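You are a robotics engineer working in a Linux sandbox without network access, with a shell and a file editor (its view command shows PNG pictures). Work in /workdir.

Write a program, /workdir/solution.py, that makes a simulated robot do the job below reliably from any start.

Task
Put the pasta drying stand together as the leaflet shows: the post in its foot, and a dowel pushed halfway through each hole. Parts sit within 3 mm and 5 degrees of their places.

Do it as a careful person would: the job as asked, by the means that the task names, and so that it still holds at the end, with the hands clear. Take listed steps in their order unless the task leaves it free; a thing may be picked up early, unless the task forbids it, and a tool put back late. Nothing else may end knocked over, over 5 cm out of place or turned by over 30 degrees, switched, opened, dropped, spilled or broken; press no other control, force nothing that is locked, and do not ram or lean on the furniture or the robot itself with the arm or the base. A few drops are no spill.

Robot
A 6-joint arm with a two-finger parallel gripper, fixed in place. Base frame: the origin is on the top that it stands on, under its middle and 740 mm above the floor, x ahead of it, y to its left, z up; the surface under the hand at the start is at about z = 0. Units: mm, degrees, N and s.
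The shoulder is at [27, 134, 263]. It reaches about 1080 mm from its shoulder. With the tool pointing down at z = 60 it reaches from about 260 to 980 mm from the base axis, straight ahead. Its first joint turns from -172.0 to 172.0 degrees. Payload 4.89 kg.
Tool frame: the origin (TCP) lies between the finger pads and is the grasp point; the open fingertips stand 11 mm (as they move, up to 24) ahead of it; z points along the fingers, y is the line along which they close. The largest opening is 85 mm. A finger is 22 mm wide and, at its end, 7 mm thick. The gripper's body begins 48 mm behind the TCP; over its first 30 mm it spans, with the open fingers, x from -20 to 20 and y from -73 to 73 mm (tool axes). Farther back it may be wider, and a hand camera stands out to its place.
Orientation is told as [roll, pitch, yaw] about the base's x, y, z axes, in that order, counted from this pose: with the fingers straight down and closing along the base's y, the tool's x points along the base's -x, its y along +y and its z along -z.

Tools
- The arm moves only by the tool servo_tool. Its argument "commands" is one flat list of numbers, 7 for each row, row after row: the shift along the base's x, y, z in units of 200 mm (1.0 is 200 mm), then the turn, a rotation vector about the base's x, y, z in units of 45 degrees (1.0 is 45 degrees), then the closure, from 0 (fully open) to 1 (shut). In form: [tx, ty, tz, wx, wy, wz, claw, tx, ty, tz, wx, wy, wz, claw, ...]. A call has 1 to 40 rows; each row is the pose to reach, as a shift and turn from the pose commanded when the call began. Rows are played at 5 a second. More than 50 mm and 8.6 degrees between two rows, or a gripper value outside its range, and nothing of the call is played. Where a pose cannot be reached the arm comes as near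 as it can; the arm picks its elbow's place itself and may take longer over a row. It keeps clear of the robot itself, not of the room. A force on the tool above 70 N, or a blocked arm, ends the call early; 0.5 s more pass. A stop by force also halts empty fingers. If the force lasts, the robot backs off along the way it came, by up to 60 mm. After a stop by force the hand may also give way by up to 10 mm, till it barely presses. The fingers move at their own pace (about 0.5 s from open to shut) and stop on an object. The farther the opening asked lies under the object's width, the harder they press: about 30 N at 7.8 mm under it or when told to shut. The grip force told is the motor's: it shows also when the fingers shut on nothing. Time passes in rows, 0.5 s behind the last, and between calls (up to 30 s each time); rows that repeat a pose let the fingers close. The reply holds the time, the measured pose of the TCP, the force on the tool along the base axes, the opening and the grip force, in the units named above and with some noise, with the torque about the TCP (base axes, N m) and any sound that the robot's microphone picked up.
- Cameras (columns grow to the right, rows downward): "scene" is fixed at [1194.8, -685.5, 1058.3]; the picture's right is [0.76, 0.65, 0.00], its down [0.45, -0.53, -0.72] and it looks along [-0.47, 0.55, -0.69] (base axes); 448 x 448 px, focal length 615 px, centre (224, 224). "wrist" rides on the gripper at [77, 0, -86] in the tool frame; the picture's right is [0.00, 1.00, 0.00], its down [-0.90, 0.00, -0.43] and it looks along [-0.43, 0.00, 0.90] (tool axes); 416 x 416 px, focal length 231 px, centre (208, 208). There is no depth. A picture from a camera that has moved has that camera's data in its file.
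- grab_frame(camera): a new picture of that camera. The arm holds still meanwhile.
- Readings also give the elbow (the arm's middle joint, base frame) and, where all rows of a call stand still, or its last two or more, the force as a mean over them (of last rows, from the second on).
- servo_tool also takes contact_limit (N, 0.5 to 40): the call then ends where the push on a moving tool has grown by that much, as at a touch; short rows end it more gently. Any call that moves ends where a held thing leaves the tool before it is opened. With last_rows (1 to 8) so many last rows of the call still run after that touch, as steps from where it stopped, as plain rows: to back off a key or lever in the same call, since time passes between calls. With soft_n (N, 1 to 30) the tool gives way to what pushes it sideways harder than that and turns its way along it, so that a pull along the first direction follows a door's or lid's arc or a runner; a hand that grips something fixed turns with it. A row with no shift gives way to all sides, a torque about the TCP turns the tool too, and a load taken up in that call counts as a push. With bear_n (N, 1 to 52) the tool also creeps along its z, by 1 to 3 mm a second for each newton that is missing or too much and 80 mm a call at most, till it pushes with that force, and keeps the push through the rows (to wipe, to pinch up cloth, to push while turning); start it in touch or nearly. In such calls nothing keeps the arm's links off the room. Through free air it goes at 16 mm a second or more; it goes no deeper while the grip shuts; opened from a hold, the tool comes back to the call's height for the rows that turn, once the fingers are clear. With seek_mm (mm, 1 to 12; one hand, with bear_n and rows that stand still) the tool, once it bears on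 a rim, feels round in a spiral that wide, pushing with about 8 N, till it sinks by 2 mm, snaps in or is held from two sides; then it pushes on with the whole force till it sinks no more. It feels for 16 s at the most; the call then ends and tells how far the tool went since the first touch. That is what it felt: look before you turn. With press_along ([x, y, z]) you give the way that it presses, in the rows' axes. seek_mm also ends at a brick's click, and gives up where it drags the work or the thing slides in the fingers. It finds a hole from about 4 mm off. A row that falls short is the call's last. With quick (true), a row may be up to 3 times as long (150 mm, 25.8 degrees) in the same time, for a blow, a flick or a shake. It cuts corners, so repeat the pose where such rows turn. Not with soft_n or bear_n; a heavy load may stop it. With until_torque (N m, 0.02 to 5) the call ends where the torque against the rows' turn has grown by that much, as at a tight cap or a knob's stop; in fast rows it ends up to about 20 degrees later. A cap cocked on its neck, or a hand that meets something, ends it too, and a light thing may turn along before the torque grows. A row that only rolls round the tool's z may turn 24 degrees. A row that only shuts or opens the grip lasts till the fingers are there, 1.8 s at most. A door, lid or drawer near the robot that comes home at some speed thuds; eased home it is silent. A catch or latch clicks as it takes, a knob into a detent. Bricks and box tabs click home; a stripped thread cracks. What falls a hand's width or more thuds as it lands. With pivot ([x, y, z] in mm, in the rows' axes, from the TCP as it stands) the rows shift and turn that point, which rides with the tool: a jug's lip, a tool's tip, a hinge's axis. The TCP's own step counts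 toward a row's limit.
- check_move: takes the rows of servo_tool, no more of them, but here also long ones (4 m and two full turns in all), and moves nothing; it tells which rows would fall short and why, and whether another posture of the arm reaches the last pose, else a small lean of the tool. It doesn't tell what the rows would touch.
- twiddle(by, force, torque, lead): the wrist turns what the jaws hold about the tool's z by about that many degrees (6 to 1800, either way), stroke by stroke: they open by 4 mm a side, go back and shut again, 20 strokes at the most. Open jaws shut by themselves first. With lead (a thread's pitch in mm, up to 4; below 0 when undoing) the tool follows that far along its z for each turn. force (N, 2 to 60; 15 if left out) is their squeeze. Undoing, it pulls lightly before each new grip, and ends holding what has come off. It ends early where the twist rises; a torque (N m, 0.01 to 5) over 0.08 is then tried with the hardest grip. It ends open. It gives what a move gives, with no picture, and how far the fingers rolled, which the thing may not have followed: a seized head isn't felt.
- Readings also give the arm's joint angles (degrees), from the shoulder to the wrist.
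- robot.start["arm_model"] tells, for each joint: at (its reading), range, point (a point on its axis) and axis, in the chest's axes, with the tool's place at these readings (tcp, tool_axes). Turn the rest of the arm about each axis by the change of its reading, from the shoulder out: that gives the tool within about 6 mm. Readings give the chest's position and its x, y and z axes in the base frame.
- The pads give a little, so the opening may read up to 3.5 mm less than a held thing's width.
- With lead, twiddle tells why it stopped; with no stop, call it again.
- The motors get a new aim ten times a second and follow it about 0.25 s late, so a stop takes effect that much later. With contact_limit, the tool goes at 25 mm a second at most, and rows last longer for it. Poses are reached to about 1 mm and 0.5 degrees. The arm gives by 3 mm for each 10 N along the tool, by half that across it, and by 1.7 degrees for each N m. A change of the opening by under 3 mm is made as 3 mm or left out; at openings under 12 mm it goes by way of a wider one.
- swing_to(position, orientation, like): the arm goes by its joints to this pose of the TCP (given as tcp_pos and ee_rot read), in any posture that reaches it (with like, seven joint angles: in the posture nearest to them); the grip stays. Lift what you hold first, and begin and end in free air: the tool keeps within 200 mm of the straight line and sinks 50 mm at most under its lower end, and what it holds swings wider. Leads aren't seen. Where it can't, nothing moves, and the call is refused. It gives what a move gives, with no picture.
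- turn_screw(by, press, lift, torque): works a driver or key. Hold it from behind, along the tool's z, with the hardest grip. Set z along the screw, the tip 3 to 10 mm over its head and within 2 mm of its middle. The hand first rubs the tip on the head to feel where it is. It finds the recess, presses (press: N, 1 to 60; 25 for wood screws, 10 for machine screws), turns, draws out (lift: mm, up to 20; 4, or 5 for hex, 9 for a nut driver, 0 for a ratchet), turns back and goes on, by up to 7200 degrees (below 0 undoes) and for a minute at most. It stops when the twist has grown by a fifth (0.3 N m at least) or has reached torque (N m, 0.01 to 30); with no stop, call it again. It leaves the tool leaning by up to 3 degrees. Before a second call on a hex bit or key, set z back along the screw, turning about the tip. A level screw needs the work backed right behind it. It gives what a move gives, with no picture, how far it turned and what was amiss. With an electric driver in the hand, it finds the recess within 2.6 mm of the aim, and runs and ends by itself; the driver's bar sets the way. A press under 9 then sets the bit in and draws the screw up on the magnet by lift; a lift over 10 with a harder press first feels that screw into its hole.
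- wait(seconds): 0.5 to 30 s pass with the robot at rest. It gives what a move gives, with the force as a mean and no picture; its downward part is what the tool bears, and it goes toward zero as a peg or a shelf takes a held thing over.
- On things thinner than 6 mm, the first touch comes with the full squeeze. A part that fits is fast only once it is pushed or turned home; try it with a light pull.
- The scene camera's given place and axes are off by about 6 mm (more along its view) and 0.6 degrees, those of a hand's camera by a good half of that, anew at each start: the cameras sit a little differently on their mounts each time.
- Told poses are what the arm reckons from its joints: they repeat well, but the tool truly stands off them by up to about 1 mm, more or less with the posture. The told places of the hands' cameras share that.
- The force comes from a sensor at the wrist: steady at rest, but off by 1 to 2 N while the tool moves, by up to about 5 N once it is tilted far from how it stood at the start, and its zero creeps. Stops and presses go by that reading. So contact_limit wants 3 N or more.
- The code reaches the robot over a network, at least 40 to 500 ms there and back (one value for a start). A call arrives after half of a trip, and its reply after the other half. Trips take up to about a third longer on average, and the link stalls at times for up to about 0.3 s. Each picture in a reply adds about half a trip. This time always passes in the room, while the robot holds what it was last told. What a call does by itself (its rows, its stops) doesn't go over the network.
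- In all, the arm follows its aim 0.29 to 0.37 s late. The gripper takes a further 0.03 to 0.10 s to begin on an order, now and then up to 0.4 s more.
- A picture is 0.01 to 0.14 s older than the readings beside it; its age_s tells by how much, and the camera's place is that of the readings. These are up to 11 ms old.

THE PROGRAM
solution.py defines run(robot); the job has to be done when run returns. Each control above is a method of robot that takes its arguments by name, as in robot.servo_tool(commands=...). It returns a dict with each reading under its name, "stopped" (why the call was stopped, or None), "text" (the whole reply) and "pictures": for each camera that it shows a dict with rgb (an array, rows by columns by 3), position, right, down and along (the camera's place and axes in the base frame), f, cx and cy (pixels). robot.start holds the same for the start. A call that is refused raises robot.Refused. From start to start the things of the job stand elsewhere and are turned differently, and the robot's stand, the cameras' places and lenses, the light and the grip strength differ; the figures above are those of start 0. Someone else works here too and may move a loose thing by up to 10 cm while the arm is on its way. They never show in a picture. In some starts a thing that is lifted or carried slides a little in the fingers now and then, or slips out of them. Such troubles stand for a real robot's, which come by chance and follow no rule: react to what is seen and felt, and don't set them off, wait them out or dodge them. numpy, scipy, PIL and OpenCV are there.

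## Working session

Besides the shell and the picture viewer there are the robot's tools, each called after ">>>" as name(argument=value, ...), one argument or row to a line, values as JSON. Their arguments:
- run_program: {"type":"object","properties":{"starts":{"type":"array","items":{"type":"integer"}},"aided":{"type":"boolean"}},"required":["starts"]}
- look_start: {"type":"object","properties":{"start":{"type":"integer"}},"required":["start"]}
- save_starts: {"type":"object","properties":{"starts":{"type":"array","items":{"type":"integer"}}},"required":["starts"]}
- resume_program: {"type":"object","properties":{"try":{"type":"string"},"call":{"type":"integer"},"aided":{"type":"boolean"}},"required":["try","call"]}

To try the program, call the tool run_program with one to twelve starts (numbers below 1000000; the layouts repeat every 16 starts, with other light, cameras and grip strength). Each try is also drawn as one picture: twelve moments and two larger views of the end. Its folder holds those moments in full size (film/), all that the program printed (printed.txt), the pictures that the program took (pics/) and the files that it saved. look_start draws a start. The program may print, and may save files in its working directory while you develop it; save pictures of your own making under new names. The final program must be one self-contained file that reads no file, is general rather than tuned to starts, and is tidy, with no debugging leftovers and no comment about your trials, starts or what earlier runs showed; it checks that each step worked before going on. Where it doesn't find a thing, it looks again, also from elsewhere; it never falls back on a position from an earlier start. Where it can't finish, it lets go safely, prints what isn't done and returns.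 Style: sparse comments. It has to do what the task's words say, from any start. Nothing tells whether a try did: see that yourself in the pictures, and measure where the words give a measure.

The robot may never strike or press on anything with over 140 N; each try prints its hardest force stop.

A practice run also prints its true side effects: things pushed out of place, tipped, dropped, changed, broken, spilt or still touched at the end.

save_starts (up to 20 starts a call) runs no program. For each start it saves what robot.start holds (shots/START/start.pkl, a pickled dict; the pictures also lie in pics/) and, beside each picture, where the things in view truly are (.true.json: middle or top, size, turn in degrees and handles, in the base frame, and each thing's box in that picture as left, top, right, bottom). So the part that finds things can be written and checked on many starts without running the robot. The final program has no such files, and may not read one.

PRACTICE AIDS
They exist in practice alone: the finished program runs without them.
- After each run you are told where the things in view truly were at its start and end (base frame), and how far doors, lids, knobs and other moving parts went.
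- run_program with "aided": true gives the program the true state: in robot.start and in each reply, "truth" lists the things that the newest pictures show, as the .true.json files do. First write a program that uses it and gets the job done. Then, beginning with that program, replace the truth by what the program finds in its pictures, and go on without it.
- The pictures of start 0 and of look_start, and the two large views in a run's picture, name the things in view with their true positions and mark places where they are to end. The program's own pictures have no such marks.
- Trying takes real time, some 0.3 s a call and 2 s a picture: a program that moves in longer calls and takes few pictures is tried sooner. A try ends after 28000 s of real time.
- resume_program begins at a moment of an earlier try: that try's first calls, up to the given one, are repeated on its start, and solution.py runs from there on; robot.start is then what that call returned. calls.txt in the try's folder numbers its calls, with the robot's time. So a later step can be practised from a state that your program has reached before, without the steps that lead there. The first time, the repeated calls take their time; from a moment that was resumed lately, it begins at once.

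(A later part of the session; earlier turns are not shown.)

```bash
cd /workdir && cat src/p0_head.py src/p1_kin.py src/p2_room.py src/p6_arm.py
```

```text
"""Assembles the pasta drying stand: the post into its foot, then a dowel halfway through each hole."""
import itertools

import cv2
import numpy as np
from scipy.ndimage import map_coordinates
from scipy.optimize import least_squares
from scipy.spatial import cKDTree
from scipy.spatial.transform import Rotation

# The parts, in mm. The post's frame: origin at its middle, z to the knob, x along the lowest hole.
FOOT_R, FOOT_TOP, SOCKET = 85.0, 28.0, 10.25
POST_R, POST_HALF, SHOULDER, KNOB, TENON = 17.0, 142.5, -119.5, 132.0, 10.0
SEAT_Z = FOOT_TOP - SHOULDER
HOLES = [(-19.6 + 24.0 * k, 30.0 * k) for k in range(6)]
DOWEL_R, DOWEL_HALF, REST_Z, REST_SPINE = 5.0, 130.0, 21.0, 6.5
LEAFLET_TOP = np.array([(-210.0, 156, 265), (210, 156, 265)])
TABLE_DEPTH = 680.0

# The robot's stand.
PLATE = np.array([(-145.0, -210, 66), (160, 130, 102)])
MAST = np.array([(-105.0, -155, 100), (-105, -155, 1200)])

# The hand, in the tool frame.
DOWN = np.diag([-1.0, 1.0, -1.0])
FULL_OPENING, NARROW = 85.0, 24.0
X, Y, Z = np.eye(3)


class Trouble(Exception):
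    """A step that did not work."""


def unit(v):
    return v / np.linalg.norm(v, axis=-1, keepdims=True)


def heading(degrees):
    a = np.radians(degrees)
    return np.stack([np.cos(a), np.sin(a), 0 * a], -1)


def azimuth(v):
    return np.degrees(np.arctan2(v[1], v[0]))


def wrap(angle, period=360.0):
    return (angle + period / 2) % period - period / 2


def turn(degrees):
    """The rotation matrix of a rotation vector in degrees."""
    return cv2.Rodrigues(np.radians(np.asarray(degrees, float)))[0]


def turn_between(a, b):
    return np.degrees(Rotation.from_matrix(b[:3, :3] @ a[:3, :3].T).as_rotvec())


def pose(position=(0, 0, 0), rotation=np.eye(3)):
    T = np.eye(4)
    T[:3, :3], T[:3, 3] = rotation, position
    return T


def shifted(T, shift):
    return pose(T[:3, 3] + shift, T[:3, :3])


def turned(T, degrees, about):
    R = turn(degrees)
    return pose(about + R @ (T[:3, 3] - about), R @ T[:3, :3])


def place(T, points):
    return np.asarray(points) @ T[:3, :3].T + T[:3, 3]


def inverse(T):
    return np.linalg.inv(T)


def level_pose(position, yaw):
    return pose(position, turn(yaw * Z))


def line(start, end, step=35.0, angle=7.0):
    """Poses along the straight way from start (left out) to end."""
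    shift, spin = end[:3, 3] - start[:3, 3], turn_between(start, end)
    n = max(1, int(np.ceil(max(np.linalg.norm(shift) / step, np.linalg.norm(spin) / angle))))
    return [pose(start[:3, 3] + shift * i / n, turn(spin * i / n) @ start[:3, :3]) for i in range(1, n + 1)]


class Kinematics:
    """The arm in its elbow-up posture."""

    def __init__(self, start):
        model = start["arm_model"]
        at, point, axis = (np.array(model[key], float) for key in ("at", "point", "axis"))
        limits = np.delete(np.array(model["range"], float), 2, 0)
        self.low, self.high = limits[:, 0] + 2, limits[:, 1] - 2
        self.low[[1, 2, 4]], self.high[[0, 2, 4]] = (-32, 14, 20), (122, 156, 160)
        self.base = point[0] + [0, 0, start["chest position"][2]]
        local = (point - point[0]) @ turn(at[0] * Z)
        self.side_upper, self.side_fore, self.side_wrist = local[1, 1], local[3, 1], local[6, 1]
        self.upper = np.linalg.norm((local[3] - local[1])[::2])
        self.fore = np.linalg.norm((local[4] - local[3])[::2])
        self.wrist = abs((point[6] - point[5]) @ axis[5])
        self.hand = abs((np.array(model["tcp"]) - point[5]) @ axis[6])

    def forward(self, q):
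        """Tool poses and the arm's key points for an array of joint angles."""
        q = np.radians(np.atleast_2d(q))
        out = heading(np.degrees(q[:, 0]))
        side = np.cross(Z, out)
        pitch = q[:, 1] + q[:, 2] - q[:, 3]

        def leaning(angle):
            return out * np.sin(angle)[:, None] + Z * np.cos(angle)[:, None]

        elbow = self.base + self.upper * leaning(q[:, 1])
        forearm_end = elbow + self.fore * leaning(q[:, 1] + q[:, 2])
        centre = forearm_end + self.wrist * leaning(pitch + np.pi / 2) + self.side_wrist * side
        inner = Rotation.from_euler("YXZ", np.column_stack([pitch, np.pi / 2 - q[:, 4], -q[:, 5]]))
        T = np.tile(np.eye(4), (len(q), 1, 1))
        T[:, :3, :3] = (Rotation.from_rotvec(q[:, :1] * Z) * inner).as_matrix() @ DOWN
        T[:, :3, 3] = centre + self.hand * T[:, :3, 2]
        return T, dict(side=side, shoulder=self.base + self.side_upper * side, elbow=elbow + self.side_upper * side,
                       fore=elbow + self.side_fore * side, wrist1=forearm_end + self.side_fore * side,
                       wrist2=forearm_end + self.side_wrist * side, wrist3=centre)

    def solve(self, T):
        """Joint angles for an array of tool poses; rows of NaN where one is out of reach."""
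        T = np.reshape(T, (-1, 4, 4))
        w = T[:, :3, 3] - self.hand * T[:, :3, 2] - self.base
        with np.errstate(invalid="ignore"):
            reach = np.sqrt(w[:, 0] ** 2 + w[:, 1] ** 2 - self.side_wrist ** 2)
            q1 = np.arctan2(w[:, 1], w[:, 0]) - np.arctan2(self.side_wrist, np.nan_to_num(reach))
            inner = Rotation.from_rotvec(-q1[:, None] * Z).as_matrix() @ T[:, :3, :3] @ DOWN
            pitch = np.arctan2(inner[:, 0, 2], inner[:, 2, 2])
            q5 = np.pi / 2 + np.arcsin(np.clip(inner[:, 1, 2], -1, 1))
            q6 = -np.arctan2(inner[:, 1, 0], inner[:, 1, 1])
            r, z = reach - self.wrist * np.cos(pitch), w[:, 2] + self.wrist * np.sin(pitch)
            q3 = np.arccos((r * r + z * z - self.upper ** 2 - self.fore ** 2) / (2 * self.upper * self.fore))
            q2 = np.arctan2(r, z) - np.arctan2(self.fore * np.sin(q3), self.upper + self.fore * np.cos(q3))
            q = np.degrees(np.column_stack([wrap(q1, 2 * np.pi), q2, q3, q2 + q3 - pitch, q5, q6]))
            q[~(np.all((q >= self.low) & (q <= self.high), 1) & (reach > 110))] = np.nan
        return q


def rod_distance(points, a, b):
    along = b - a
    share = np.clip(np.sum((points - a) * along, -1) / np.sum(along * along, -1), 0, 1)
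    return np.linalg.norm(points - a - share[..., None] * along, axis=-1)


def box_distance(points, low, high):
    gap = np.maximum(np.subtract(low, points), points - high)
    return np.linalg.norm(np.maximum(gap, 0), axis=-1) + np.minimum(gap.max(-1), 0)


def rod_ends(T, half):
    return place(T, [-half * Z, half * Z])


def rod_spheres(T, half, radius):
    """Spheres along a rod that lies on the z axis of T."""
    points = np.linspace(*rod_ends(T, half), 11)
    return np.column_stack([points, np.full(len(points), radius)])


class Room:
    """What the arm must keep clear of, and ways round it."""

    CLUTTER, TALL = 36.0, 290.0
    BODY = np.array([(0, 0, -60, 26), (0, 0, -100, 42), (0, 0, -135, 44), (0, 0, -170, 44), (0, 0, -205, 46),
                     (0, 0, -242, 55), (0, 0, -268, 46), (80, 0, -97, 25), (55, 0, -110, 16),
                     (-47, 10, -91, 21), (-47, -10, -91, 21)], float)
    # How far the first joint may turn towards the stand's mast, by the second joint's angle.
    TURN_LIMIT = ((-5, 2, 22, 30, 40, 45, 50, 54), (-105.5, -108, -107.5, -109.5, -114.5, -119.5, -129, -140))

    def __init__(self, kin):
        self.kin = kin
        self.leaflet = None
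        self.wall = None
        self.rods = []
        self.ceiling = self.TALL
        self.random = np.random.default_rng(0)

    def fixed_distances(self, points, mast=True):
        """Distances to the robot's stand, the leaflet, the wall and what is stored along the wall."""
        gaps = [box_distance(points, *PLATE), rod_distance(points, *MAST) - (34 if mast else 14)]
        if self.leaflet is not None:
            x, y, z = np.moveaxis(place(inverse(self.leaflet), points), -1, 0)
            sides = np.stack([np.abs(x) - 210, np.maximum(0.508 * z - 0.861 * y, y - 195), z - 265], -1)
            gaps.append(np.linalg.norm(np.maximum(sides, 0), axis=-1) + np.minimum(sides.max(-1), 0))
        if self.wall is not None:
            depth = place(inverse(self.wall), points)[..., 1]
            gaps += [-depth, np.maximum(-depth - 100, points[..., 2] - 180)]
        return np.array(gaps)

    def link_spheres(self, key):
        """Middles and radii of spheres that cover the arm's links, with the joint housings at their ends."""
        cap = key["wrist2"] + 20 * unit(key["wrist2"] - key["wrist3"])
        links = [(key["shoulder"], key["elbow"], 52, 52, 7), (key["wrist1"], key["wrist2"], 50, 50, 3),
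                 (cap, key["wrist3"], 46, 46, 4)]
        links += [(key["fore"] + s * key["side"], key["wrist1"] + s * key["side"], 66, 49, 11) for s in (20, -20)]
        return (np.concatenate([np.linspace(a, b, n, axis=1) for a, b, _, _, n in links], 1)[:, 1:],
                np.concatenate([np.linspace(*link[2:]) for link in links])[1:])

    def gaps(self, q, opening, held=None, working=False):
        """The gap to each obstacle, for each row of joint angles. At work the fingers and their load may touch the parts."""
        q = np.atleast_2d(q)
        valid = ~np.isnan(q).any(1)
        T, key = self.kin.forward(np.nan_to_num(q))
        half = opening / 2
        tips = np.array([(0, s * y, z, r) for s in (1, -1) for y, z, r in
                         ((half + 3, 10, 14), (half + 8, -12, 15), (half / 2 + 28, -38, 20), (46, -62, 22))])
        spheres = np.vstack([self.BODY, tips] + ([] if held is None else [held]))
        points = np.einsum("nij,sj->nsi", T[:, :3, :3], spheres[:, :3]) + T[:, None, :3, 3]
        gaps = list(self.fixed_distances(points) - spheres[:, 3])
        base = np.broadcast_to(self.kin.base, key["elbow"].shape)
        for a, b, radius in ((base - 170 * Z, base + 20 * Z, 72), (base, key["shoulder"], 72),
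                             (key["shoulder"], key["elbow"], 55), (key["fore"], key["wrist1"], 30),
                             (key["wrist1"] - 20 * key["side"], key["wrist1"], 52)):
            gaps.append(rod_distance(points, a[:, None], b[:, None]) - radius - spheres[:, 3] + 10)
        if working:
            spheres, points = self.BODY, points[:, :len(self.BODY)]
        links, widths = self.link_spheres(key)
        gaps += list(self.fixed_distances(links, mast=False) - widths)
        points = np.concatenate([points, links], 1)
        radii = np.concatenate([spheres[:, 3] - (15 if working else 0), widths])
        far = np.linalg.norm(points[..., :2] - self.kin.base[:2], axis=-1) > 230
        gaps.append(points[..., 2] - np.where(far, self.ceiling, self.CLUTTER) - radii)
        gaps += [rod_distance(points, a, b) - radius - radii for a, b, radius in self.rods]
        if self.leaflet is not None:
            tip = base + 160 * unit(key["shoulder"] - base)
            gaps.append(12 + 10 * (rod_distance(place(self.leaflet, LEAFLET_TOP), base[:, None], tip[:, None]) - 62))
        gaps.append(12 + 10 * (q[:, :1] - np.interp(q[:, 1:2], *self.TURN_LIMIT)))
        return np.where(valid[:, None], np.column_stack([gap.min(1) for gap in gaps]), -1000.0)

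    def clearance(self, q, opening, held=None, working=False):
        return self.gaps(q, opening, held, working).min(1)

    def work_cost(self, corners, opening, held=None):
        """Grows as straight moves through these tool poses come near things; infinite where they cannot be made."""
        q = self.kin.solve([corners[0]] + [T for a, b in zip(corners, corners[1:]) for T in line(a, b)])
        if not np.abs(np.diff(q, axis=0)).max() < 30:
            return np.inf
        gap = self.clearance(q, opening, held, working=True).min()
        return max(0, 30 - gap) if gap > 12 else np.inf

    def effort(self, a, b):
        return np.linalg.norm((b - a) * (12, 10, 7, 4, 4, 2.5), axis=-1)

    def sweep(self, corners):
        legs = [np.linspace(a, b, int(self.effort(a, b) / 22) + 2)[1:] for a, b in zip(corners, corners[1:])]
        return np.vstack([corners[0]] + legs)

    def route(self, start, goal, opening, held=None):
        """A short free way between two sets of joint angles, or None. It draws away from what is near its ends."""
        if np.isnan(goal).any():
            return None
        ends = list(zip((start, goal), self.gaps([start, goal], opening, held)))

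        def free(corners, margin):
            q = self.sweep(corners)
            wanted = np.min([gaps - 3 + 0.12 * self.effort(q, end)[:, None] for end, gaps in ends], 0)
            return bool(np.all(self.gaps(q, opening, held) >= np.minimum(margin, wanted)))

        def near(q, margin):
            T = self.kin.forward(q)[0][0]
            shifts = [(0, 0, h) for h in (40, 90, 160, 240, 320)]
            shifts += list(self.random.uniform((-220, -220, 0), (220, 220, 340), (40, 3)))
            shifts += list(self.random.uniform((-110, -110, -20), (110, 110, 70), (30, 3)))
            options = self.kin.solve([shifted(T, shift) for shift in shifts])
            return [q] + list(options[self.clearance(options, opening, held) > min(margin, 25)])

        for margin in (45, 25, 14):
            if free([start, goal], margin):
                return self.sweep([start, goal])
            outs = [q for q in near(start, margin) if free([start, q], margin)]
            ins = [q for q in near(goal, margin) if free([q, goal], margin)]
            ways = [[start, a, b, goal] for a in outs for b in ins]
            ways.sort(key=lambda way: sum(map(self.effort, way, way[1:])))
            ways = ways[:100] + ways[100::max(1, len(ways) // 200)]
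            for _ in range(200 if ways else 0):
                way = ways[self.random.integers(len(ways))]
                middle = (way[1] + way[2]) / 2 + self.random.normal(0, (15, 15, 20, 25, 15, 30))
                ways.append(way[:2] + [np.clip(middle, self.kin.low, self.kin.high)] + way[2:])
            for way in ways:
                if free(way, margin):
                    return self.sweep(way)
        return None


def hand_turn(yaw, lean, roll=0.0):
    """The tool pointing down, with the camera looking towards yaw, the fingers leaning that way, rolled about it."""
    return turn(yaw * Z) @ turn(roll * X) @ turn(-lean * Y) @ DOWN


def grip_pose(point, R, ahead, opening, floor=1.5):
    """The tool with the point between its pads, drawn back if need be to keep the fingertips above the floor."""
    tips = box_corners((-11, 11), (-opening / 2 - 7, opening / 2 + 7), (fingertip(opening) - ahead,))
    ahead += max(0, floor - point[2] - np.min(tips @ R[2])) / max(-R[2, 2], 0.1)
    return pose(point - ahead * R[:, 2], R) if ahead < fingertip(opening) else None


def finger_gap(grasp, opening, points):
    """How near the fingers and their links come to the points."""
    local, half = place(inverse(grasp), np.vstack([points, -1000 * Z])), opening / 2
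    return min(box_distance(local, (-11, -half - 8, -60), (11, half + 8, 22)).min(),
               box_distance(local, (-15, -half - 30, -90), (15, half + 30, -22)).min())


def drawn_back(T, distance):
    return shifted(T, -distance * T[:3, 2])


def lifted(T):
    return drawn_back(shifted(T, 40 * Z), 35)


def cheapest(options, works=lambda option: True):
    """Of (cost, option) pairs, the option of the lowest finite cost that works, or None."""
    ranked = sorted((pair for pair in options if pair[0] < np.inf), key=lambda pair: pair[0])
    return next((option for _, option in ranked[:6] if works(option)), None)


class Arm:
    """Moves the tool and takes pictures."""

    def __init__(self, robot):
        self.robot, self.reply = robot, robot.start
        self.kin = Kinematics(robot.start)
        self.room = Room(self.kin)
        self.goal = self.tool
        self.opening = FULL_OPENING
        self.load = None
        self.failures = 0
        self.mount = inverse(self.tool) @ camera_pose(robot.start["pictures"]["wrist"])

    @property
    def tool(self):
        return tool_pose(self.reply)

    @property
    def joints(self):
        return np.delete(self.reply["joint angles"], 2)

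    @property
    def width(self):
        return self.reply["grip_width"]

    def play(self, poses, learn=0.5, **options):
        """Runs through the poses; False if the arm was stopped. learn: how much of a miss to make up for later."""
        poses = list(poses)
        while poses:
            spins = [turn_between(self.goal, T) for T in poses[:40]]
            count = next((i for i, spin in enumerate(spins) if np.linalg.norm(spin) > 150), len(spins))
            rows = [np.r_[(T[:3, 3] - self.goal[:3, 3]) / 200, spin / 45, 1 - self.opening / FULL_OPENING]
                    for T, spin in zip(poses[:count], spins)]
            self.reply = self.robot.servo_tool(commands=[float(v) for v in np.concatenate(rows)], **options)
            self.goal, poses = poses[count - 1], poses[count:]
            miss, twist = self.tool[:3, 3] - self.goal[:3, 3], turn_between(self.goal, self.tool)
            if self.reply["stopped"] or np.linalg.norm(miss) > 8 or np.linalg.norm(twist) > 4:
                self.goal = self.tool
                return False
            if not poses:
                self.goal = pose(self.goal[:3, 3] + learn * miss, turn(learn * twist) @ self.goal[:3, :3])
        return True

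    def slide(self, *corners, step=25.0, **options):
        """Straight moves through the corners."""
        poses = [T for a, b in zip((self.goal,) + corners, corners) for T in line(a, b, step)]
        return self.play(poses + poses[-1:] * 2, **options)

    def bear(self, poses, force, **options):
        """Runs through the poses while pressing downward."""
        self.play(poses, bear_n=force, press_along=[0, 0, -1], **options)
        self.goal = self.tool

    def can_travel(self, T, opening, load=None, start=None):
        start = self.joints if start is None else self.kin.solve(start)[0]
        return self.room.route(start, self.kin.solve(T)[0], opening, load) is not None

    def travel(self, T):
        """A planned move through free air."""
        way = self.room.route(self.joints, self.kin.solve(T)[0], self.width, self.load)
        if way is None:
            raise Trouble("no free way for the arm")
        step, angle = (42, 7.5) if self.load is None else (28, 5.5)
        fine = np.vstack([np.linspace(a, b, 4, endpoint=False) for a, b in zip(way, way[1:])])
        poses, last, before = [], self.goal, self.goal
        for ahead in list(self.kin.forward(fine)[0]) + [T]:
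            if (np.linalg.norm(ahead[:3, 3] - last[:3, 3]) > step
                    or np.linalg.norm(turn_between(last, ahead)) > angle) and before is not last:
                poses += line(last, before, 45, 8)
                last = before
            before = ahead
        if not self.play(poses + line(last, T, 15, 3) + [T]):
            raise Trouble("the arm was stopped on its way (%s)" % self.reply["stopped"])

    def set_opening(self, opening):
        self.opening = opening
        self.play([self.goal] * 3, learn=0)

    def force(self):
        return np.array(self.reply.get("mean force", self.reply["ft_force"]))

    def look(self):
        return View(self.robot.grab_frame(camera="wrist")["pictures"]["wrist"], self.mount, self.tool, self.width)

    def overview(self):
        picture = self.robot.grab_frame(camera="scene")["pictures"]["scene"]
        return View(picture, camera_pose(picture))

    def look_at(self, target, distances, yaws=np.arange(0, 360, 15), leans=(-10, 5, -25), spot=(0, -0.38)):
        """Takes a picture from the handiest free place, with the target at that spot in it or else beside the load.
        Earlier distances and leans are preferred."""
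        sides = spot[:1] if self.load is None else (-0.4, 0.4)
        rays = [self.mount[:3, :3] @ unit(np.array([side, spot[1], 1])) for side in sides]
        options, costs = [], []
        for (i, distance), (j, lean), roll, yaw, ray in itertools.product(
                enumerate(distances), enumerate(leans), (0, 15, -15), yaws, rays):
            R = hand_turn(yaw, lean, roll)
            options.append(pose(target - R @ (self.mount[:3, 3] + distance * ray), R))
            costs.append(400 * (i + j + (roll != 0)))
        q = self.kin.solve(options)
        gaps = self.room.clearance(q, self.width, self.load)
        costs = np.where(gaps > 22, costs + self.room.effort(self.joints, q) + 15 * np.maximum(50 - gaps, 0), np.inf)
        for best in np.argsort(costs + self.whim(len(costs)) * 40)[:4]:
            if costs[best] < np.inf and self.room.route(self.joints, q[best], self.width, self.load) is not None:
                self.travel(options[best])
                return self.look()
        raise Trouble("no free place to look from")

    def whim(self, count=None):
        """Random extra costs, so that a step which failed is not done the same way again."""
        return self.room.random.uniform(0, 12 * self.failures, count)
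```

```bash
cd /workdir && cat src/p3_view.py src/p4_find.py src/p5_fit.py
```

```text
def tool_pose(reply):
    return pose(reply["tcp_pos"], Rotation.from_euler("xyz", reply["ee_rot"], degrees=True).as_matrix() @ DOWN)


def camera_pose(picture):
    u, _, vt = np.linalg.svd(np.column_stack([picture["right"], picture["down"], picture["along"]]))
    return pose(picture["position"], u @ vt)


def nudge(x):
    """The pose change of six numbers: a shift and a rotation vector in degrees."""
    return pose(x[:3], turn(x[3:]))


def box_corners(xs, ys, zs):
    return np.array(list(itertools.product(xs, ys, zs)), float)


def fingertip(opening):
    """How far the fingertips stand ahead of the TCP."""
    return np.sqrt(57.1 ** 2 - (opening / 2 - 4.9) ** 2) - 34


def gripper_shapes(opening):
    """Convex pieces of the gripper, in the tool frame."""
    half, joint = opening / 2, fingertip(opening) - 45
    pad = box_corners((-11, 11), (half + 0.3, half + 8), (joint + 6, joint + 45))
    heel = box_corners((-14, 14), (half + 5, half + 30), (joint - 14, joint - 2))
    finger = [pad, np.vstack([heel, box_corners((-8, 8), (half + 7, half + 13), (joint + 28,))]),
              np.vstack([box_corners((-19.5, 19.5), (half + 3.5, half + 15), (joint - 6, joint + 3)),
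                         box_corners((-19.5, 19.5), (8, 20), (-77,))]),
              np.vstack([heel, box_corners((-14, 14), (20, 66), (-72,))])]
    body = np.vstack([box_corners((-18, 18), (-18, 18), (-55,)), box_corners((-36, 36), (-36, 36), (-80,))])
    return finger + [shape * (1, -1, 1) for shape in finger] + [body]


class View:
    """A picture with its camera. A view from the hand also holds the tool pose and hides the robot."""

    def __init__(self, picture, mount, tool=None, opening=None):
        self.rgb = picture["rgb"].astype(np.float32)
        self.log = np.log(self.rgb + 10)
        self.f, self.centre = picture["f"], np.array([picture["cx"], picture["cy"]]) - 0.5
        self.tool, self.opening = tool, opening
        self.set_mount(mount)
        self.table = table_colour(self.log[::3, ::3][self.clear[::3, ::3] > 0])

    def set_mount(self, mount, margin=0):
        self.camera = mount if self.tool is None else self.tool @ mount
        self.eye = self.camera[:3, 3]
        self.clear = np.pad(np.ones(np.subtract(self.rgb.shape[:2], 4), np.uint8), 2)
        if self.tool is not None:
            self.hide([place(self.tool, shape) for shape in gripper_shapes(self.opening)], margin)

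    def hide(self, shapes, margin=0):
        for shape in shapes:
            shape = shape[(shape - self.eye) @ self.camera[:3, 2] > 1]
            if len(shape):
                hull = cv2.convexHull(np.clip(self.pixels(shape), -5000, 5000).round().astype(np.int32))
                cv2.fillConvexPoly(self.clear, hull, 0)
                cv2.polylines(self.clear, [hull], True, 0, 2 * margin + 1)

    def pixels(self, points, camera=None):
        camera = self.camera if camera is None else camera
        local = (points - camera[:3, 3]) @ camera[:3, :3]
        return local[..., :2] / np.maximum(local[..., 2:], 1.0) * self.f + self.centre

    def point_at(self, pixel, height):
        ray = self.camera[:3, :3] @ np.append((pixel - self.centre) / self.f, 1)
        return self.eye + ray * (height - self.eye[2]) / ray[2]

    def sample(self, image, uv):
        """The image's values at these pixels, and whether each is in plain sight."""
        flat = np.clip(uv, -9, 9000).astype(np.float32).reshape(-1, 2)
        grid = np.resize(flat, (-(-len(flat) // 1000), 1000, 2))
        values = cv2.remap(image, grid, None, cv2.INTER_LINEAR, borderMode=cv2.BORDER_REPLICATE)
        seen = cv2.remap(self.clear, grid, None, cv2.INTER_NEAREST)
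        values = values.reshape((-1,) + image.shape[2:])[:len(flat)]
        return values.reshape(uv.shape[:-1] + image.shape[2:]), seen.ravel()[:len(flat)].reshape(uv.shape[:-1]) > 0


class TopView:
    """Views redrawn as one map of a level; colours are logarithms, counted from the table's."""

    def __init__(self, views, middle, half, pitch, height):
        self.pitch, self.n = pitch, int(half / pitch)
        steps = np.arange(-self.n, self.n + 1) * pitch
        offsets = np.stack(np.broadcast_arrays(steps[None, :], steps[:, None], 0.0), -1)
        self.points = offsets + (middle[0], middle[1], height)
        layers = []
        for view in views:
            log, seen = view.sample(view.log, view.pixels(self.points))
            layers.append(np.where(seen[..., None], log - view.table, 9))
        layers = np.sort(layers, 0)
        count = np.sum(layers < 9, 0, keepdims=True)
        self.seen = (count[0, ..., 0] > 0) & (np.linalg.norm(offsets, axis=-1) < half)
        median = sum(np.take_along_axis(layers, i, 0)[0] for i in (count // 2, (count - 1) // 2)) / 2
        self.colour = np.where(self.seen[..., None], median, 0).astype(np.float32)

    def peaks(self, score, apart, count):
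        score = score.copy()
        for _ in range(count):
            row, column = np.unravel_index(np.argmax(score), score.shape)
            yield float(score[row, column]), row, column
            cv2.circle(score, (int(column), int(row)), int(apart / self.pitch), -9.0, -1)

    def bars(self, channels, respond, length, cap, apart=20, count=1, angles=np.arange(0, 180, 2.0)):
        """The best (score, middle, yaw) of straight things. respond gets a function that reads the channels
        at a distance to the left of the thing; its answer should be high along it and low past its ends."""
        size, turn_point = (2 * self.n + 1,) * 2, (float(self.n),) * 2
        image = np.dstack([channels, self.seen]).astype(np.float32)
        best, yaws = np.full(size, -9.0, np.float32), np.zeros(size)
        inner, outer = (int(span / self.pitch / 2) * 2 + 1 for span in (length, length + 2 * cap))
        for angle in angles:
            matrix = cv2.getRotationMatrix2D(turn_point, float(angle), 1.0)
            level, seen = cv2.warpAffine(image, matrix, size), [True]

            def beside(distance):
                rows = np.roll(level, -int(round(distance / self.pitch)), 0)
                seen[0] = seen[0] & (rows[..., -1] > 0.99)
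                return rows[..., :-1]

            response = respond(beside)
            response = np.where(seen[0], response, 0.25).astype(np.float32)
            within, whole = (cv2.boxFilter(response, -1, (n, 1), normalize=False) for n in (inner, outer))
            score = within / inner - 0.4 * (whole - within) / (outer - inner)
            score = cv2.warpAffine(score, matrix, size, flags=cv2.INTER_LINEAR | cv2.WARP_INVERSE_MAP)
            yaws[score > best] = angle
            best = np.maximum(best, score)
        return [(score, self.points[row, column], yaws[row, column])
                for score, row, column in self.peaks(best, apart, count)]


def table_colour(log):
    """The table is the brighter part of what is strongly orange."""
    warmth = log[:, 0] - log[:, 2]
    orange = log[(warmth > 0.5) & (log[:, 1] - log[:, 2] > 0.55 * warmth)]
    if len(orange) < 20:
        return np.log(np.float32([210, 160, 95]))
    return np.median(orange[orange[:, 1] >= np.median(orange[:, 1])], 0)




def ramp(values, low, high):
    return np.clip((values - low) / (high - low), 0, 1)


def paleness(colour):
    return colour @ np.float32([0, 0.4, 0.6])


def redness(colour):
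    return colour @ np.float32([1, -1.7, 0.7])


def lying(middle, yaw):
    """The pose of a level rod."""
    return pose(middle, turn(yaw * Z) @ turn(90 * Y))


def spot_foot(views, middle, half):
    """(score, middle) of the best pale disc."""
    top = TopView(views, middle, half, 3.0, FOOT_TOP)
    pale = cv2.GaussianBlur(paleness(top.colour), (0, 0), 1)
    pale = cv2.morphologyEx(pale, cv2.MORPH_OPEN, cv2.getStructuringElement(cv2.MORPH_ELLIPSE, (11, 11)))
    score = np.zeros(pale.shape, np.float32)
    for way in heading(np.arange(0, 360, 12.0)):
        (core, a), (inner, b), (outer, c) = (
            [np.roll(image, np.round(-way[1::-1] * radius / top.pitch).astype(int), (0, 1)) for image in (pale, top.seen)]
            for radius in (45, FOOT_R - 8, FOOT_R + 8))
        score += np.where(a & b & c, np.clip((np.minimum(inner, core + 0.1) - outer) / 0.2, -1, 1), 0.2) / 30
    value, row, column = next(top.peaks(cv2.GaussianBlur(score, (0, 0), 1.2), 0, 1))
    return value, top.points[row, column] * (1, 1, 0)


def spot_socket(views, middle):
    """The foot's pose, turned like the dark square in its middle."""
    angles = np.arange(0, 360, 5.0)
    rings = middle + FOOT_TOP * Z + np.multiply.outer([10.5, 11.5, 12.5, 13.5], heading(angles))
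    pale = sum(paleness(view.sample(view.log, view.pixels(rings))[0]).sum(0) for view in views)
    return level_pose(middle, np.degrees(np.angle(pale @ np.exp(4j * np.radians(angles)))) / 4)


def spot_dowels(views, middle, half, height=REST_Z):
    """Poses of thin pale bars over the table, the likeliest first."""
    top = TopView(views, middle, half, 2.5, height)
    channels = np.dstack([paleness(top.colour), top.colour @ np.float32([1, 0, -1])])

    def respond(beside):
        core, left, right = beside(0), beside(12.5), beside(-12.5)
        wood = ramp(np.maximum(np.maximum(left, right), beside(22))[..., 1], -0.35, -0.15)
        return wood * ramp(core[..., 0] - np.maximum(left, right)[..., 0], 0.0, 0.22) * ramp(core[..., 0], -0.25, 0.0)

    found = []
    for score, at, yaw in top.bars(channels, respond, 2 * DOWEL_HALF, 25, 30, 16):
        if score > 0.55 and all(rod_distance(at, *rod_ends(T, DOWEL_HALF)) > 18 for T in found):
            found.append(lying(at, yaw))
    return found


def spot_post(views, middle, half):
    """Likely poses of the post, lying or standing, either way round."""
    def post_colour(top):
        colour = cv2.GaussianBlur(top.colour, (0, 0), 1)
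        return ramp(redness(colour), 0.11, 0.19) * ramp(-colour[..., 1], 0.0, 0.2)

    def respond(beside):
        return np.minimum(beside(8), beside(-8))[..., 0] - np.maximum(beside(36), beside(-36))[..., 0]

    top = TopView(views, middle, half, 4.0, POST_R)
    bars = top.bars(post_colour(top), respond, 2 * POST_HALF - 10, 30, 40, 2, np.arange(0, 180, 3.0))
    votes = sum(post_colour(TopView([view], middle, half, 4.0, z)) for view in views for z in (40, 90, 140, 190, 240))
    peaks = top.peaks(votes - cv2.GaussianBlur(votes, (0, 0), 8), 40, 2)
    return ([lying(at, yaw + flip) for _, at, yaw in bars for flip in (0, 180)]
            + [pose(top.points[row, column] + (POST_HALF - POST_R) * Z) for _, row, column in peaks])


def spot_holes(views, T, filled=()):
    """(darkness, pose): the post turned about its axis so that its empty holes fall on the dark spots."""
    def darkness(roll):
        total = 0.0
        for view, k, side in itertools.product(views, range(len(HOLES)), (1, -1)):
            H = T @ level_pose((0, 0, 0), roll) @ hole_pose(k)
            spots = place(H, [(16 * side, 0, z) for z in (0, -11, 11)])
            facing = unit(view.eye - spots[0]) @ H[:3, 0] * side
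            log, seen = view.sample(view.log, view.pixels(spots))
            dark = np.clip(log[1:, 0].min() - log[0, 0], -0.5, 0.5) * (-1 if k in filled else 1)
            total += seen.all() * ramp(facing, 0.3, 0.6) * dark
        return total

    best = max(np.arange(0, 180, 4.0), key=darkness)
    return darkness(best), T @ level_pose((0, 0, 0), best)


def shows_hole(view, hole):
    """Whether the post's wood, with something much darker within it, is seen at the mouth of a hole."""
    ring = np.roll(heading(np.arange(0, 360, 20.0)), 1, 1)
    inner, _ = view.sample(view.log, view.pixels(place(hole, 4.2 * ring - 14.6 * X)))
    outer, seen = view.sample(view.log, view.pixels(place(hole, 9.5 * ring - 15.5 * X)))
    wood = seen & (redness(outer - view.table) > 0.08)
    return wood.mean() > 0.5 and np.mean(inner[:, 0] < np.median(outer[wood, 0]) - 0.25) > 0.35


def spot_grey(views, middle, half):
    """Points on the grey holders and whatever else is not of wood."""
    top = TopView(views, middle, half, 3.0, 20.0)
    return top.points[top.seen & (cv2.medianBlur(top.colour @ np.float32([1, 0, -1]), 3) < -0.42)]


def spot_leaflet(views, middle, half):
    """Likely poses of the leaflet: the middle of its lower edge, with the card on the side of y."""
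    top = TopView(views, middle, half, 5.0, 0.0)
    channels = np.dstack([top.colour @ np.float32([-1, 0, 1]), top.colour[..., 2]])

    def respond(beside):
        card, table = np.minimum(beside(10), beside(20)), np.minimum(beside(-10), beside(-20))
        return ramp(np.minimum(*np.moveaxis(card - table, -1, 0)), 0.05, 0.35) * ramp(card[..., 0], 0.1, 0.3)

    return [level_pose(at, yaw) for _, at, yaw in top.bars(channels, respond, 420, 60, 60, 5, np.arange(0, 360, 3.0))]


def spot_wall(views, middle, leaflet):
    """The wall behind the leaflet, found by the table's front edge, as a pose with y into it."""
    top = TopView(views, middle, 800, 5.0, 0.0)
    floor = cv2.GaussianBlur(redness(top.colour) - 0.3 * top.colour[..., 1], (0, 0), 1)
    inner = cv2.erode(top.seen.astype(np.uint8), np.ones((7, 7), np.uint8)) > 0
    slope, offsets = np.stack(np.gradient(floor)[::-1], -1)[inner], (top.points - middle)[inner]
    edges = []
    for yaw in azimuth(leaflet[:3, 0]) + np.arange(-35, 36):
        out = heading(yaw - 90)
        steps = np.bincount(np.clip(offsets @ out / 5, 0, 99).astype(int), np.clip(slope @ out[:2], -0.025, 0.025), 100)
        steps = np.convolve(steps[20:99], [1, 1, 1], "same")
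        edges.append((steps.max(), 5 * np.argmax(steps) + 102.5, yaw))
    _, distance, yaw = max(edges)
    return level_pose(middle + heading(yaw + 90) * (TABLE_DEPTH - distance), yaw)
def lathe(*profile):
    """Points of a turned shape round the z axis, from (height, radius) pairs."""
    return np.vstack([heading(np.arange(0, 360, 7.5)) * radius + height * Z for height, radius in profile])


def hole_pose(k):
    """A hole's frame in the post's: origin on the post's axis, x along the hole."""
    return level_pose(HOLES[k][0] * Z, HOLES[k][1])


class Model:
    """A part as convex solids, whose joint outline is seen, and rims (points, facing) of holes and faces on it."""

    def __init__(self, contrast, solids, rims=(), facing=0.55):
        self.contrast, self.solids, self.rims, self.facing = contrast, solids, rims, facing

    def outline(self, view, T):
        """Points of the part's edges in its own frame, and their normals in the picture, away from the wood."""
        eye = place(inverse(T), view.eye)
        rims = [rim for rim, facing in self.rims if unit(eye - rim.mean(0)) @ facing > self.facing]
        hulls, points, normals = [], [], []
        for i, shape in enumerate(self.solids + rims):
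            solid = i < len(self.solids)
            uv = np.clip(view.pixels(place(T, shape)), -5000, 5000)
            order = cv2.convexHull(uv.astype(np.float32), returnPoints=False)[:, 0]
            hulls.append(uv[order].astype(np.float32))
            ring = np.append(order, order[0])
            sides = np.diff(uv[ring], axis=0)
            lengths = np.append(0, np.cumsum(np.linalg.norm(sides, axis=1) + 1e-6))
            at = np.linspace(0, lengths[-1], int(np.clip(lengths[-1] / (3 if solid else 2), 12, 400)), endpoint=False)
            normal = unit(sides[np.searchsorted(lengths, at, "right") - 1][:, ::-1] * (1, -1) + 1e-9)
            points.append(np.column_stack([np.interp(at, lengths, column) for column in shape[ring].T]))
            normals.append(normal if solid else -normal)
        for i, j in itertools.permutations(range(len(self.solids)), 2):
            bare = [cv2.pointPolygonTest(hulls[j], tuple(uv), True) < 0 for uv in view.pixels(place(T, points[i]))]
            points[i], normals[i] = points[i][bare], normals[i][bare]
        return np.vstack(points), np.vstack(normals)

    def edges(self, view, T, reach):
        """Outline points in plain sight, the edge found near each, its normal and whether it is a clear one."""
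        points, normals = self.outline(view, T)
        uv = view.pixels(place(T, points))
        steps = np.arange(-reach - 1.5, reach + 1.51, 0.5)
        across = uv[:, None] + normals[:, None] * steps[:, None]
        along = normals[:, None, ::-1] * (0.7, -0.7)
        profile, seen = view.sample(view.rgb, np.stack([across - along, across, across + along]))
        keep = seen.all((0, 2))
        profile = profile.mean(0)[keep]
        strength, steps = self.contrast(view, profile[:, :-4], profile[:, 4:]), steps[2:-2]
        best = np.argmax((strength * np.exp(-0.25 * (steps / reach) ** 2))[:, 1:-1], 1) + 1
        before, peak, after = (strength[np.arange(len(best)), best + i] for i in (-1, 0, 1))
        offset = steps[best] + 0.25 * np.clip((before - after) / np.minimum(before - 2 * peak + after, -1e-6), -2, 2)
        return points[keep], uv[keep] + normals[keep] * offset[:, None], normals[keep], peak > 1


def paler(view, inside, outside):
    weights = np.float32([0.1, 0.35, 0.55])
    return (inside - outside) @ weights / (4 + 0.03 * np.mean(inside @ weights if inside.size else 0))


def unlike(view, inside, outside):
    return np.linalg.norm(inside - outside, axis=-1) / 14


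def off_a_dowel(view, inside, outside):
    return np.maximum(paler(view, inside, outside), 0.6 * unlike(view, inside, outside))


def off_the_post(view, inside, outside):
    """A change of colour with the post's dark red on its inner side."""
    own, other = (ramp(redness(np.log(rgb + 10) - view.table), 0.08, 0.19) for rgb in (inside, outside))
    return unlike(view, inside, outside) * (0.15 + 0.85 * own) * (1.2 - 0.5 * other)


def square(half, height):
    return box_corners((-half, half), (-half, half), (height,))


def bore_rims():
    rim = lathe((14.6, 5.4))
    return [(place(T, rim), T[:3, 2]) for k in range(len(HOLES)) for side in (90, -90)
            for T in [hole_pose(k) @ pose(rotation=turn(side * Y))]]


POST_TRUNK = lathe((SHOULDER, POST_R), (117.5, POST_R), (122, 7))
POST_KNOB = lathe((122, 7.3), (KNOB, 12.6), (POST_HALF, 7))
POST_TENON = np.vstack([square(TENON, SHOULDER), square(TENON, 2 - POST_HALF), square(TENON - 2, -POST_HALF)])
BARE_POST = Model(off_the_post, [POST_TRUNK, POST_KNOB, POST_TENON])
POST = Model(off_the_post, BARE_POST.solids, bore_rims())
SEATED_POST = Model(off_the_post, [POST_TRUNK, POST_KNOB], POST.rims)
DISC = Model(paler, [lathe((FOOT_TOP - 1.5, FOOT_R))])
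FOOT = Model(paler, DISC.solids, [(square(SOCKET + 0.5, FOOT_TOP - 1), Z)])
DOWEL_SHAPE = lathe((-DOWEL_HALF, 3.5), (1.5 - DOWEL_HALF, DOWEL_R), (DOWEL_HALF - 1.5, DOWEL_R), (DOWEL_HALF, 3.5))
DOWEL = Model(off_a_dowel, [DOWEL_SHAPE])
HELD_DOWEL = Model(unlike, [DOWEL_SHAPE], [(lathe((-DOWEL_HALF, 3.5)), -Z)], 0.2)
LEAFLET = Model(paler, [np.vstack([LEAFLET_TOP, LEAFLET_TOP * X])])


def misfits(view, T, found, camera=None):
    points, uv, normals, _ = found
    return np.sum((view.pixels(place(T, points), camera) - uv) * normals, 1)


def fit(model, views, T, frame, spread, reaches=(5, 3, 2)):
    """Moves pose T onto the edges in the views. spread: how far it may be off along and about the axes of frame.
    Returns the pose and the share of the visible outline that lies on an edge, less if the part's ends do not."""
    spread, local = np.append(spread, 0.2), inverse(frame) @ T
    x = np.zeros(7)

    def moved(x):
        return frame @ nudge(x[:6] * spread[:6]) @ local

    for reach in reaches:
        found = [model.edges(view, moved(x), reach) for view in views]

        def errors(x):
            return np.concatenate([misfits(view, moved(x), f) + x[6] * spread[6] for view, f in zip(views, found)])

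        good = np.concatenate([f[3] for f in found])
        if good.sum() < 10:
            return T, 0.0
        scale = 0.25 * reach

        def softened(x):
            e = errors(x)[good] / scale
            return np.append(np.sign(e) * np.sqrt(np.log1p(e * e)) * scale, 0.7 * x)

        x = least_squares(softened, x, diff_step=1e-3, max_nfev=12).x
    T, hit = moved(x), good & (np.abs(errors(x)) < 1)
    ends = np.abs(np.concatenate([
        np.sum(unit(view.pixels(place(T, points + Z)) - view.pixels(place(T, points)) + 1e-9) * normals, 1)
        for view, (points, _, normals, _) in zip(views, found)])) > 0.7
    return T, float(min(hit.mean(), 0.2 + hit[ends].sum() / max(ends.sum(), 1)))


def fit_any(model, views, guesses, frame, spread, reaches, enough=0.8):
    """The best fit from these first guesses, or the first that is good enough."""
    best = (None, -1.0)
    for T in guesses:
        best = max(best, fit(model, views, T, frame, spread, reaches), key=lambda pair: pair[1])
        if best[1] > enough:
            break
    return best


def fit_resting(model, views, T, reaches, roll=0.0):
    """Fits a thing that lies or stands on something level."""
    if T[2, 2] > 0.9:
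        return fit(model, views, T, T, (10, 10, 0.1, 0.02, 0.02, roll + 0.02), reaches)
    return fit(model, views, T, level_pose(T[:3, 3], azimuth(T[:3, 2])), (15, 10, 0.1, roll + 0.02, 0.02, 3), reaches)


def find_post(views, middle, half):
    """The loose post's pose, or None."""
    found = []
    for T in spot_post(views, middle, half):
        T, share = fit_resting(BARE_POST, views, T, (10, 5, 3))
        darkness, T = spot_holes(views, T)
        found.append((share + darkness / (8 * len(views)), T))
    T, share = fit_resting(POST, views, max(found, key=lambda pair: pair[0])[1], (4, 3, 2), roll=5)
    return T if share > 0.45 else None


def find_leaflet(views, middle):
    found = [fit(LEAFLET, views, T, T, (40, 15, 0.1, 0.1, 0.1, 4), (14, 7, 4, 2)) for T in spot_leaflet(views, middle, 800)]
    T, share = max(found, key=lambda pair: pair[1])
    return T if share > 0.55 else None


def find_ends(views, T, span):
    """How far along its axis a dowel lies off pose T, and the share of its visible ends that show there."""
    shifts = np.arange(-span, span, 0.25)
    scores, visible = [], []
    for view, end in itertools.product(views, (DOWEL_HALF, -DOWEL_HALF)):
        eye, out = place(inverse(T), view.eye), np.sign(end) * Z
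        near = unit(eye * (1, 1, 0))
        rim, side = end * Z + 3.3 * near * np.sign(1 - eye[2] / end), np.cross(Z, near)
        spots = rim + np.array([1.8 * out, -1.8 * out, -7 * out, 8 * side - 7 * out, -8 * side - 7 * out])
        points = spots[:, None] + shifts[:, None] * Z + np.multiply.outer([-1.5, 0, 1.5], side)[:, None, None]
        rgb, seen = view.sample(view.rgb, view.pixels(place(T, points)))
        outside, inside, body, left, right = rgb.mean(0)
        strength = np.minimum(off_a_dowel(view, inside, outside) - 0.5 * unlike(view, body, inside),
                              off_a_dowel(view, body, left) + off_a_dowel(view, body, right))
        visible.append(seen.all((0, 1)))
        scores.append(np.where(visible[-1], np.log1p(np.maximum(strength, 0)), 0.5))
    best = np.argmax(np.sum(np.sqrt(scores), 0) - 0.2 * np.abs(shifts) / span)
    return shifts[best], np.sum(np.array(scores)[:, best] > 0.6) / max(2, np.array(visible)[:, best].sum())


def find_dowels(view, middle, half):
    """Poses of the dowels in a view, each taken to lie level on a rest or on the table."""
    found = []
    for T in spot_dowels([view], middle, half):
        fits = []
        for height, bonus in ((REST_Z, 0.2), (DOWEL_R, 0)):
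            guess = pose(view.point_at(view.pixels(T[:3, 3]), height), T[:3, :3])
            guess = fit_resting(DOWEL, [view], guess, (6, 3))[0]
            shift, ends = find_ends([view], guess, 80)
            guess, share = fit_resting(DOWEL, [view], guess @ pose(shift * Z), (2, 2))
            fits.append((share + ends + bonus, share, guess))
        score, share, T = max(fits, key=lambda entry: entry[0])
        if score > 1.3 and share > 0.62 and all(np.linalg.norm((T - other)[:3, 3]) > 12 for other in found):
            found.append(T)
    return found


def fit_mount(views, mount, middle):
    """The hand camera's true place on the tool and the foot's pose, from several views of the foot."""
    spread = np.array([6, 6, 6, 1, 1, 1, 20, 20, 0.5, 0.1, 0.1, 10, 0.3])
    x, foot = np.zeros(13), pose(middle)

    def poses(x):
        return mount @ nudge(x[:6] * spread[:6]), foot @ nudge(x[6:12] * spread[6:12])

    for reach in (12, 8, 5, 3, 2, 2):
        model = FOOT if reach < 5 else DISC
        for view in views:
            view.set_mount(poses(x)[0])
        if reach == 3:
            foot = spot_socket(views, poses(x)[1][:3, 3] * (1, 1, 0))
            x[6:12] = 0
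        found = [model.edges(view, poses(x)[1], reach) for view in views]
        good = np.concatenate([f[3] for f in found])

        def errors(x):
            camera, T = poses(x)
            return np.concatenate([misfits(v, T, f, v.tool @ camera) for v, f in zip(views, found)]) + x[12] * spread[12]

        def softened(x):
            e = errors(x)[good] / (0.25 * reach)
            return np.append(np.sign(e) * np.sqrt(np.log1p(e * e)) * 0.25 * reach, 1.5 * x)

        x = least_squares(softened, x, diff_step=1e-3, max_nfev=15).x
    return (*poses(x), float(np.mean(good & (np.abs(errors(x)) < 1))))
```

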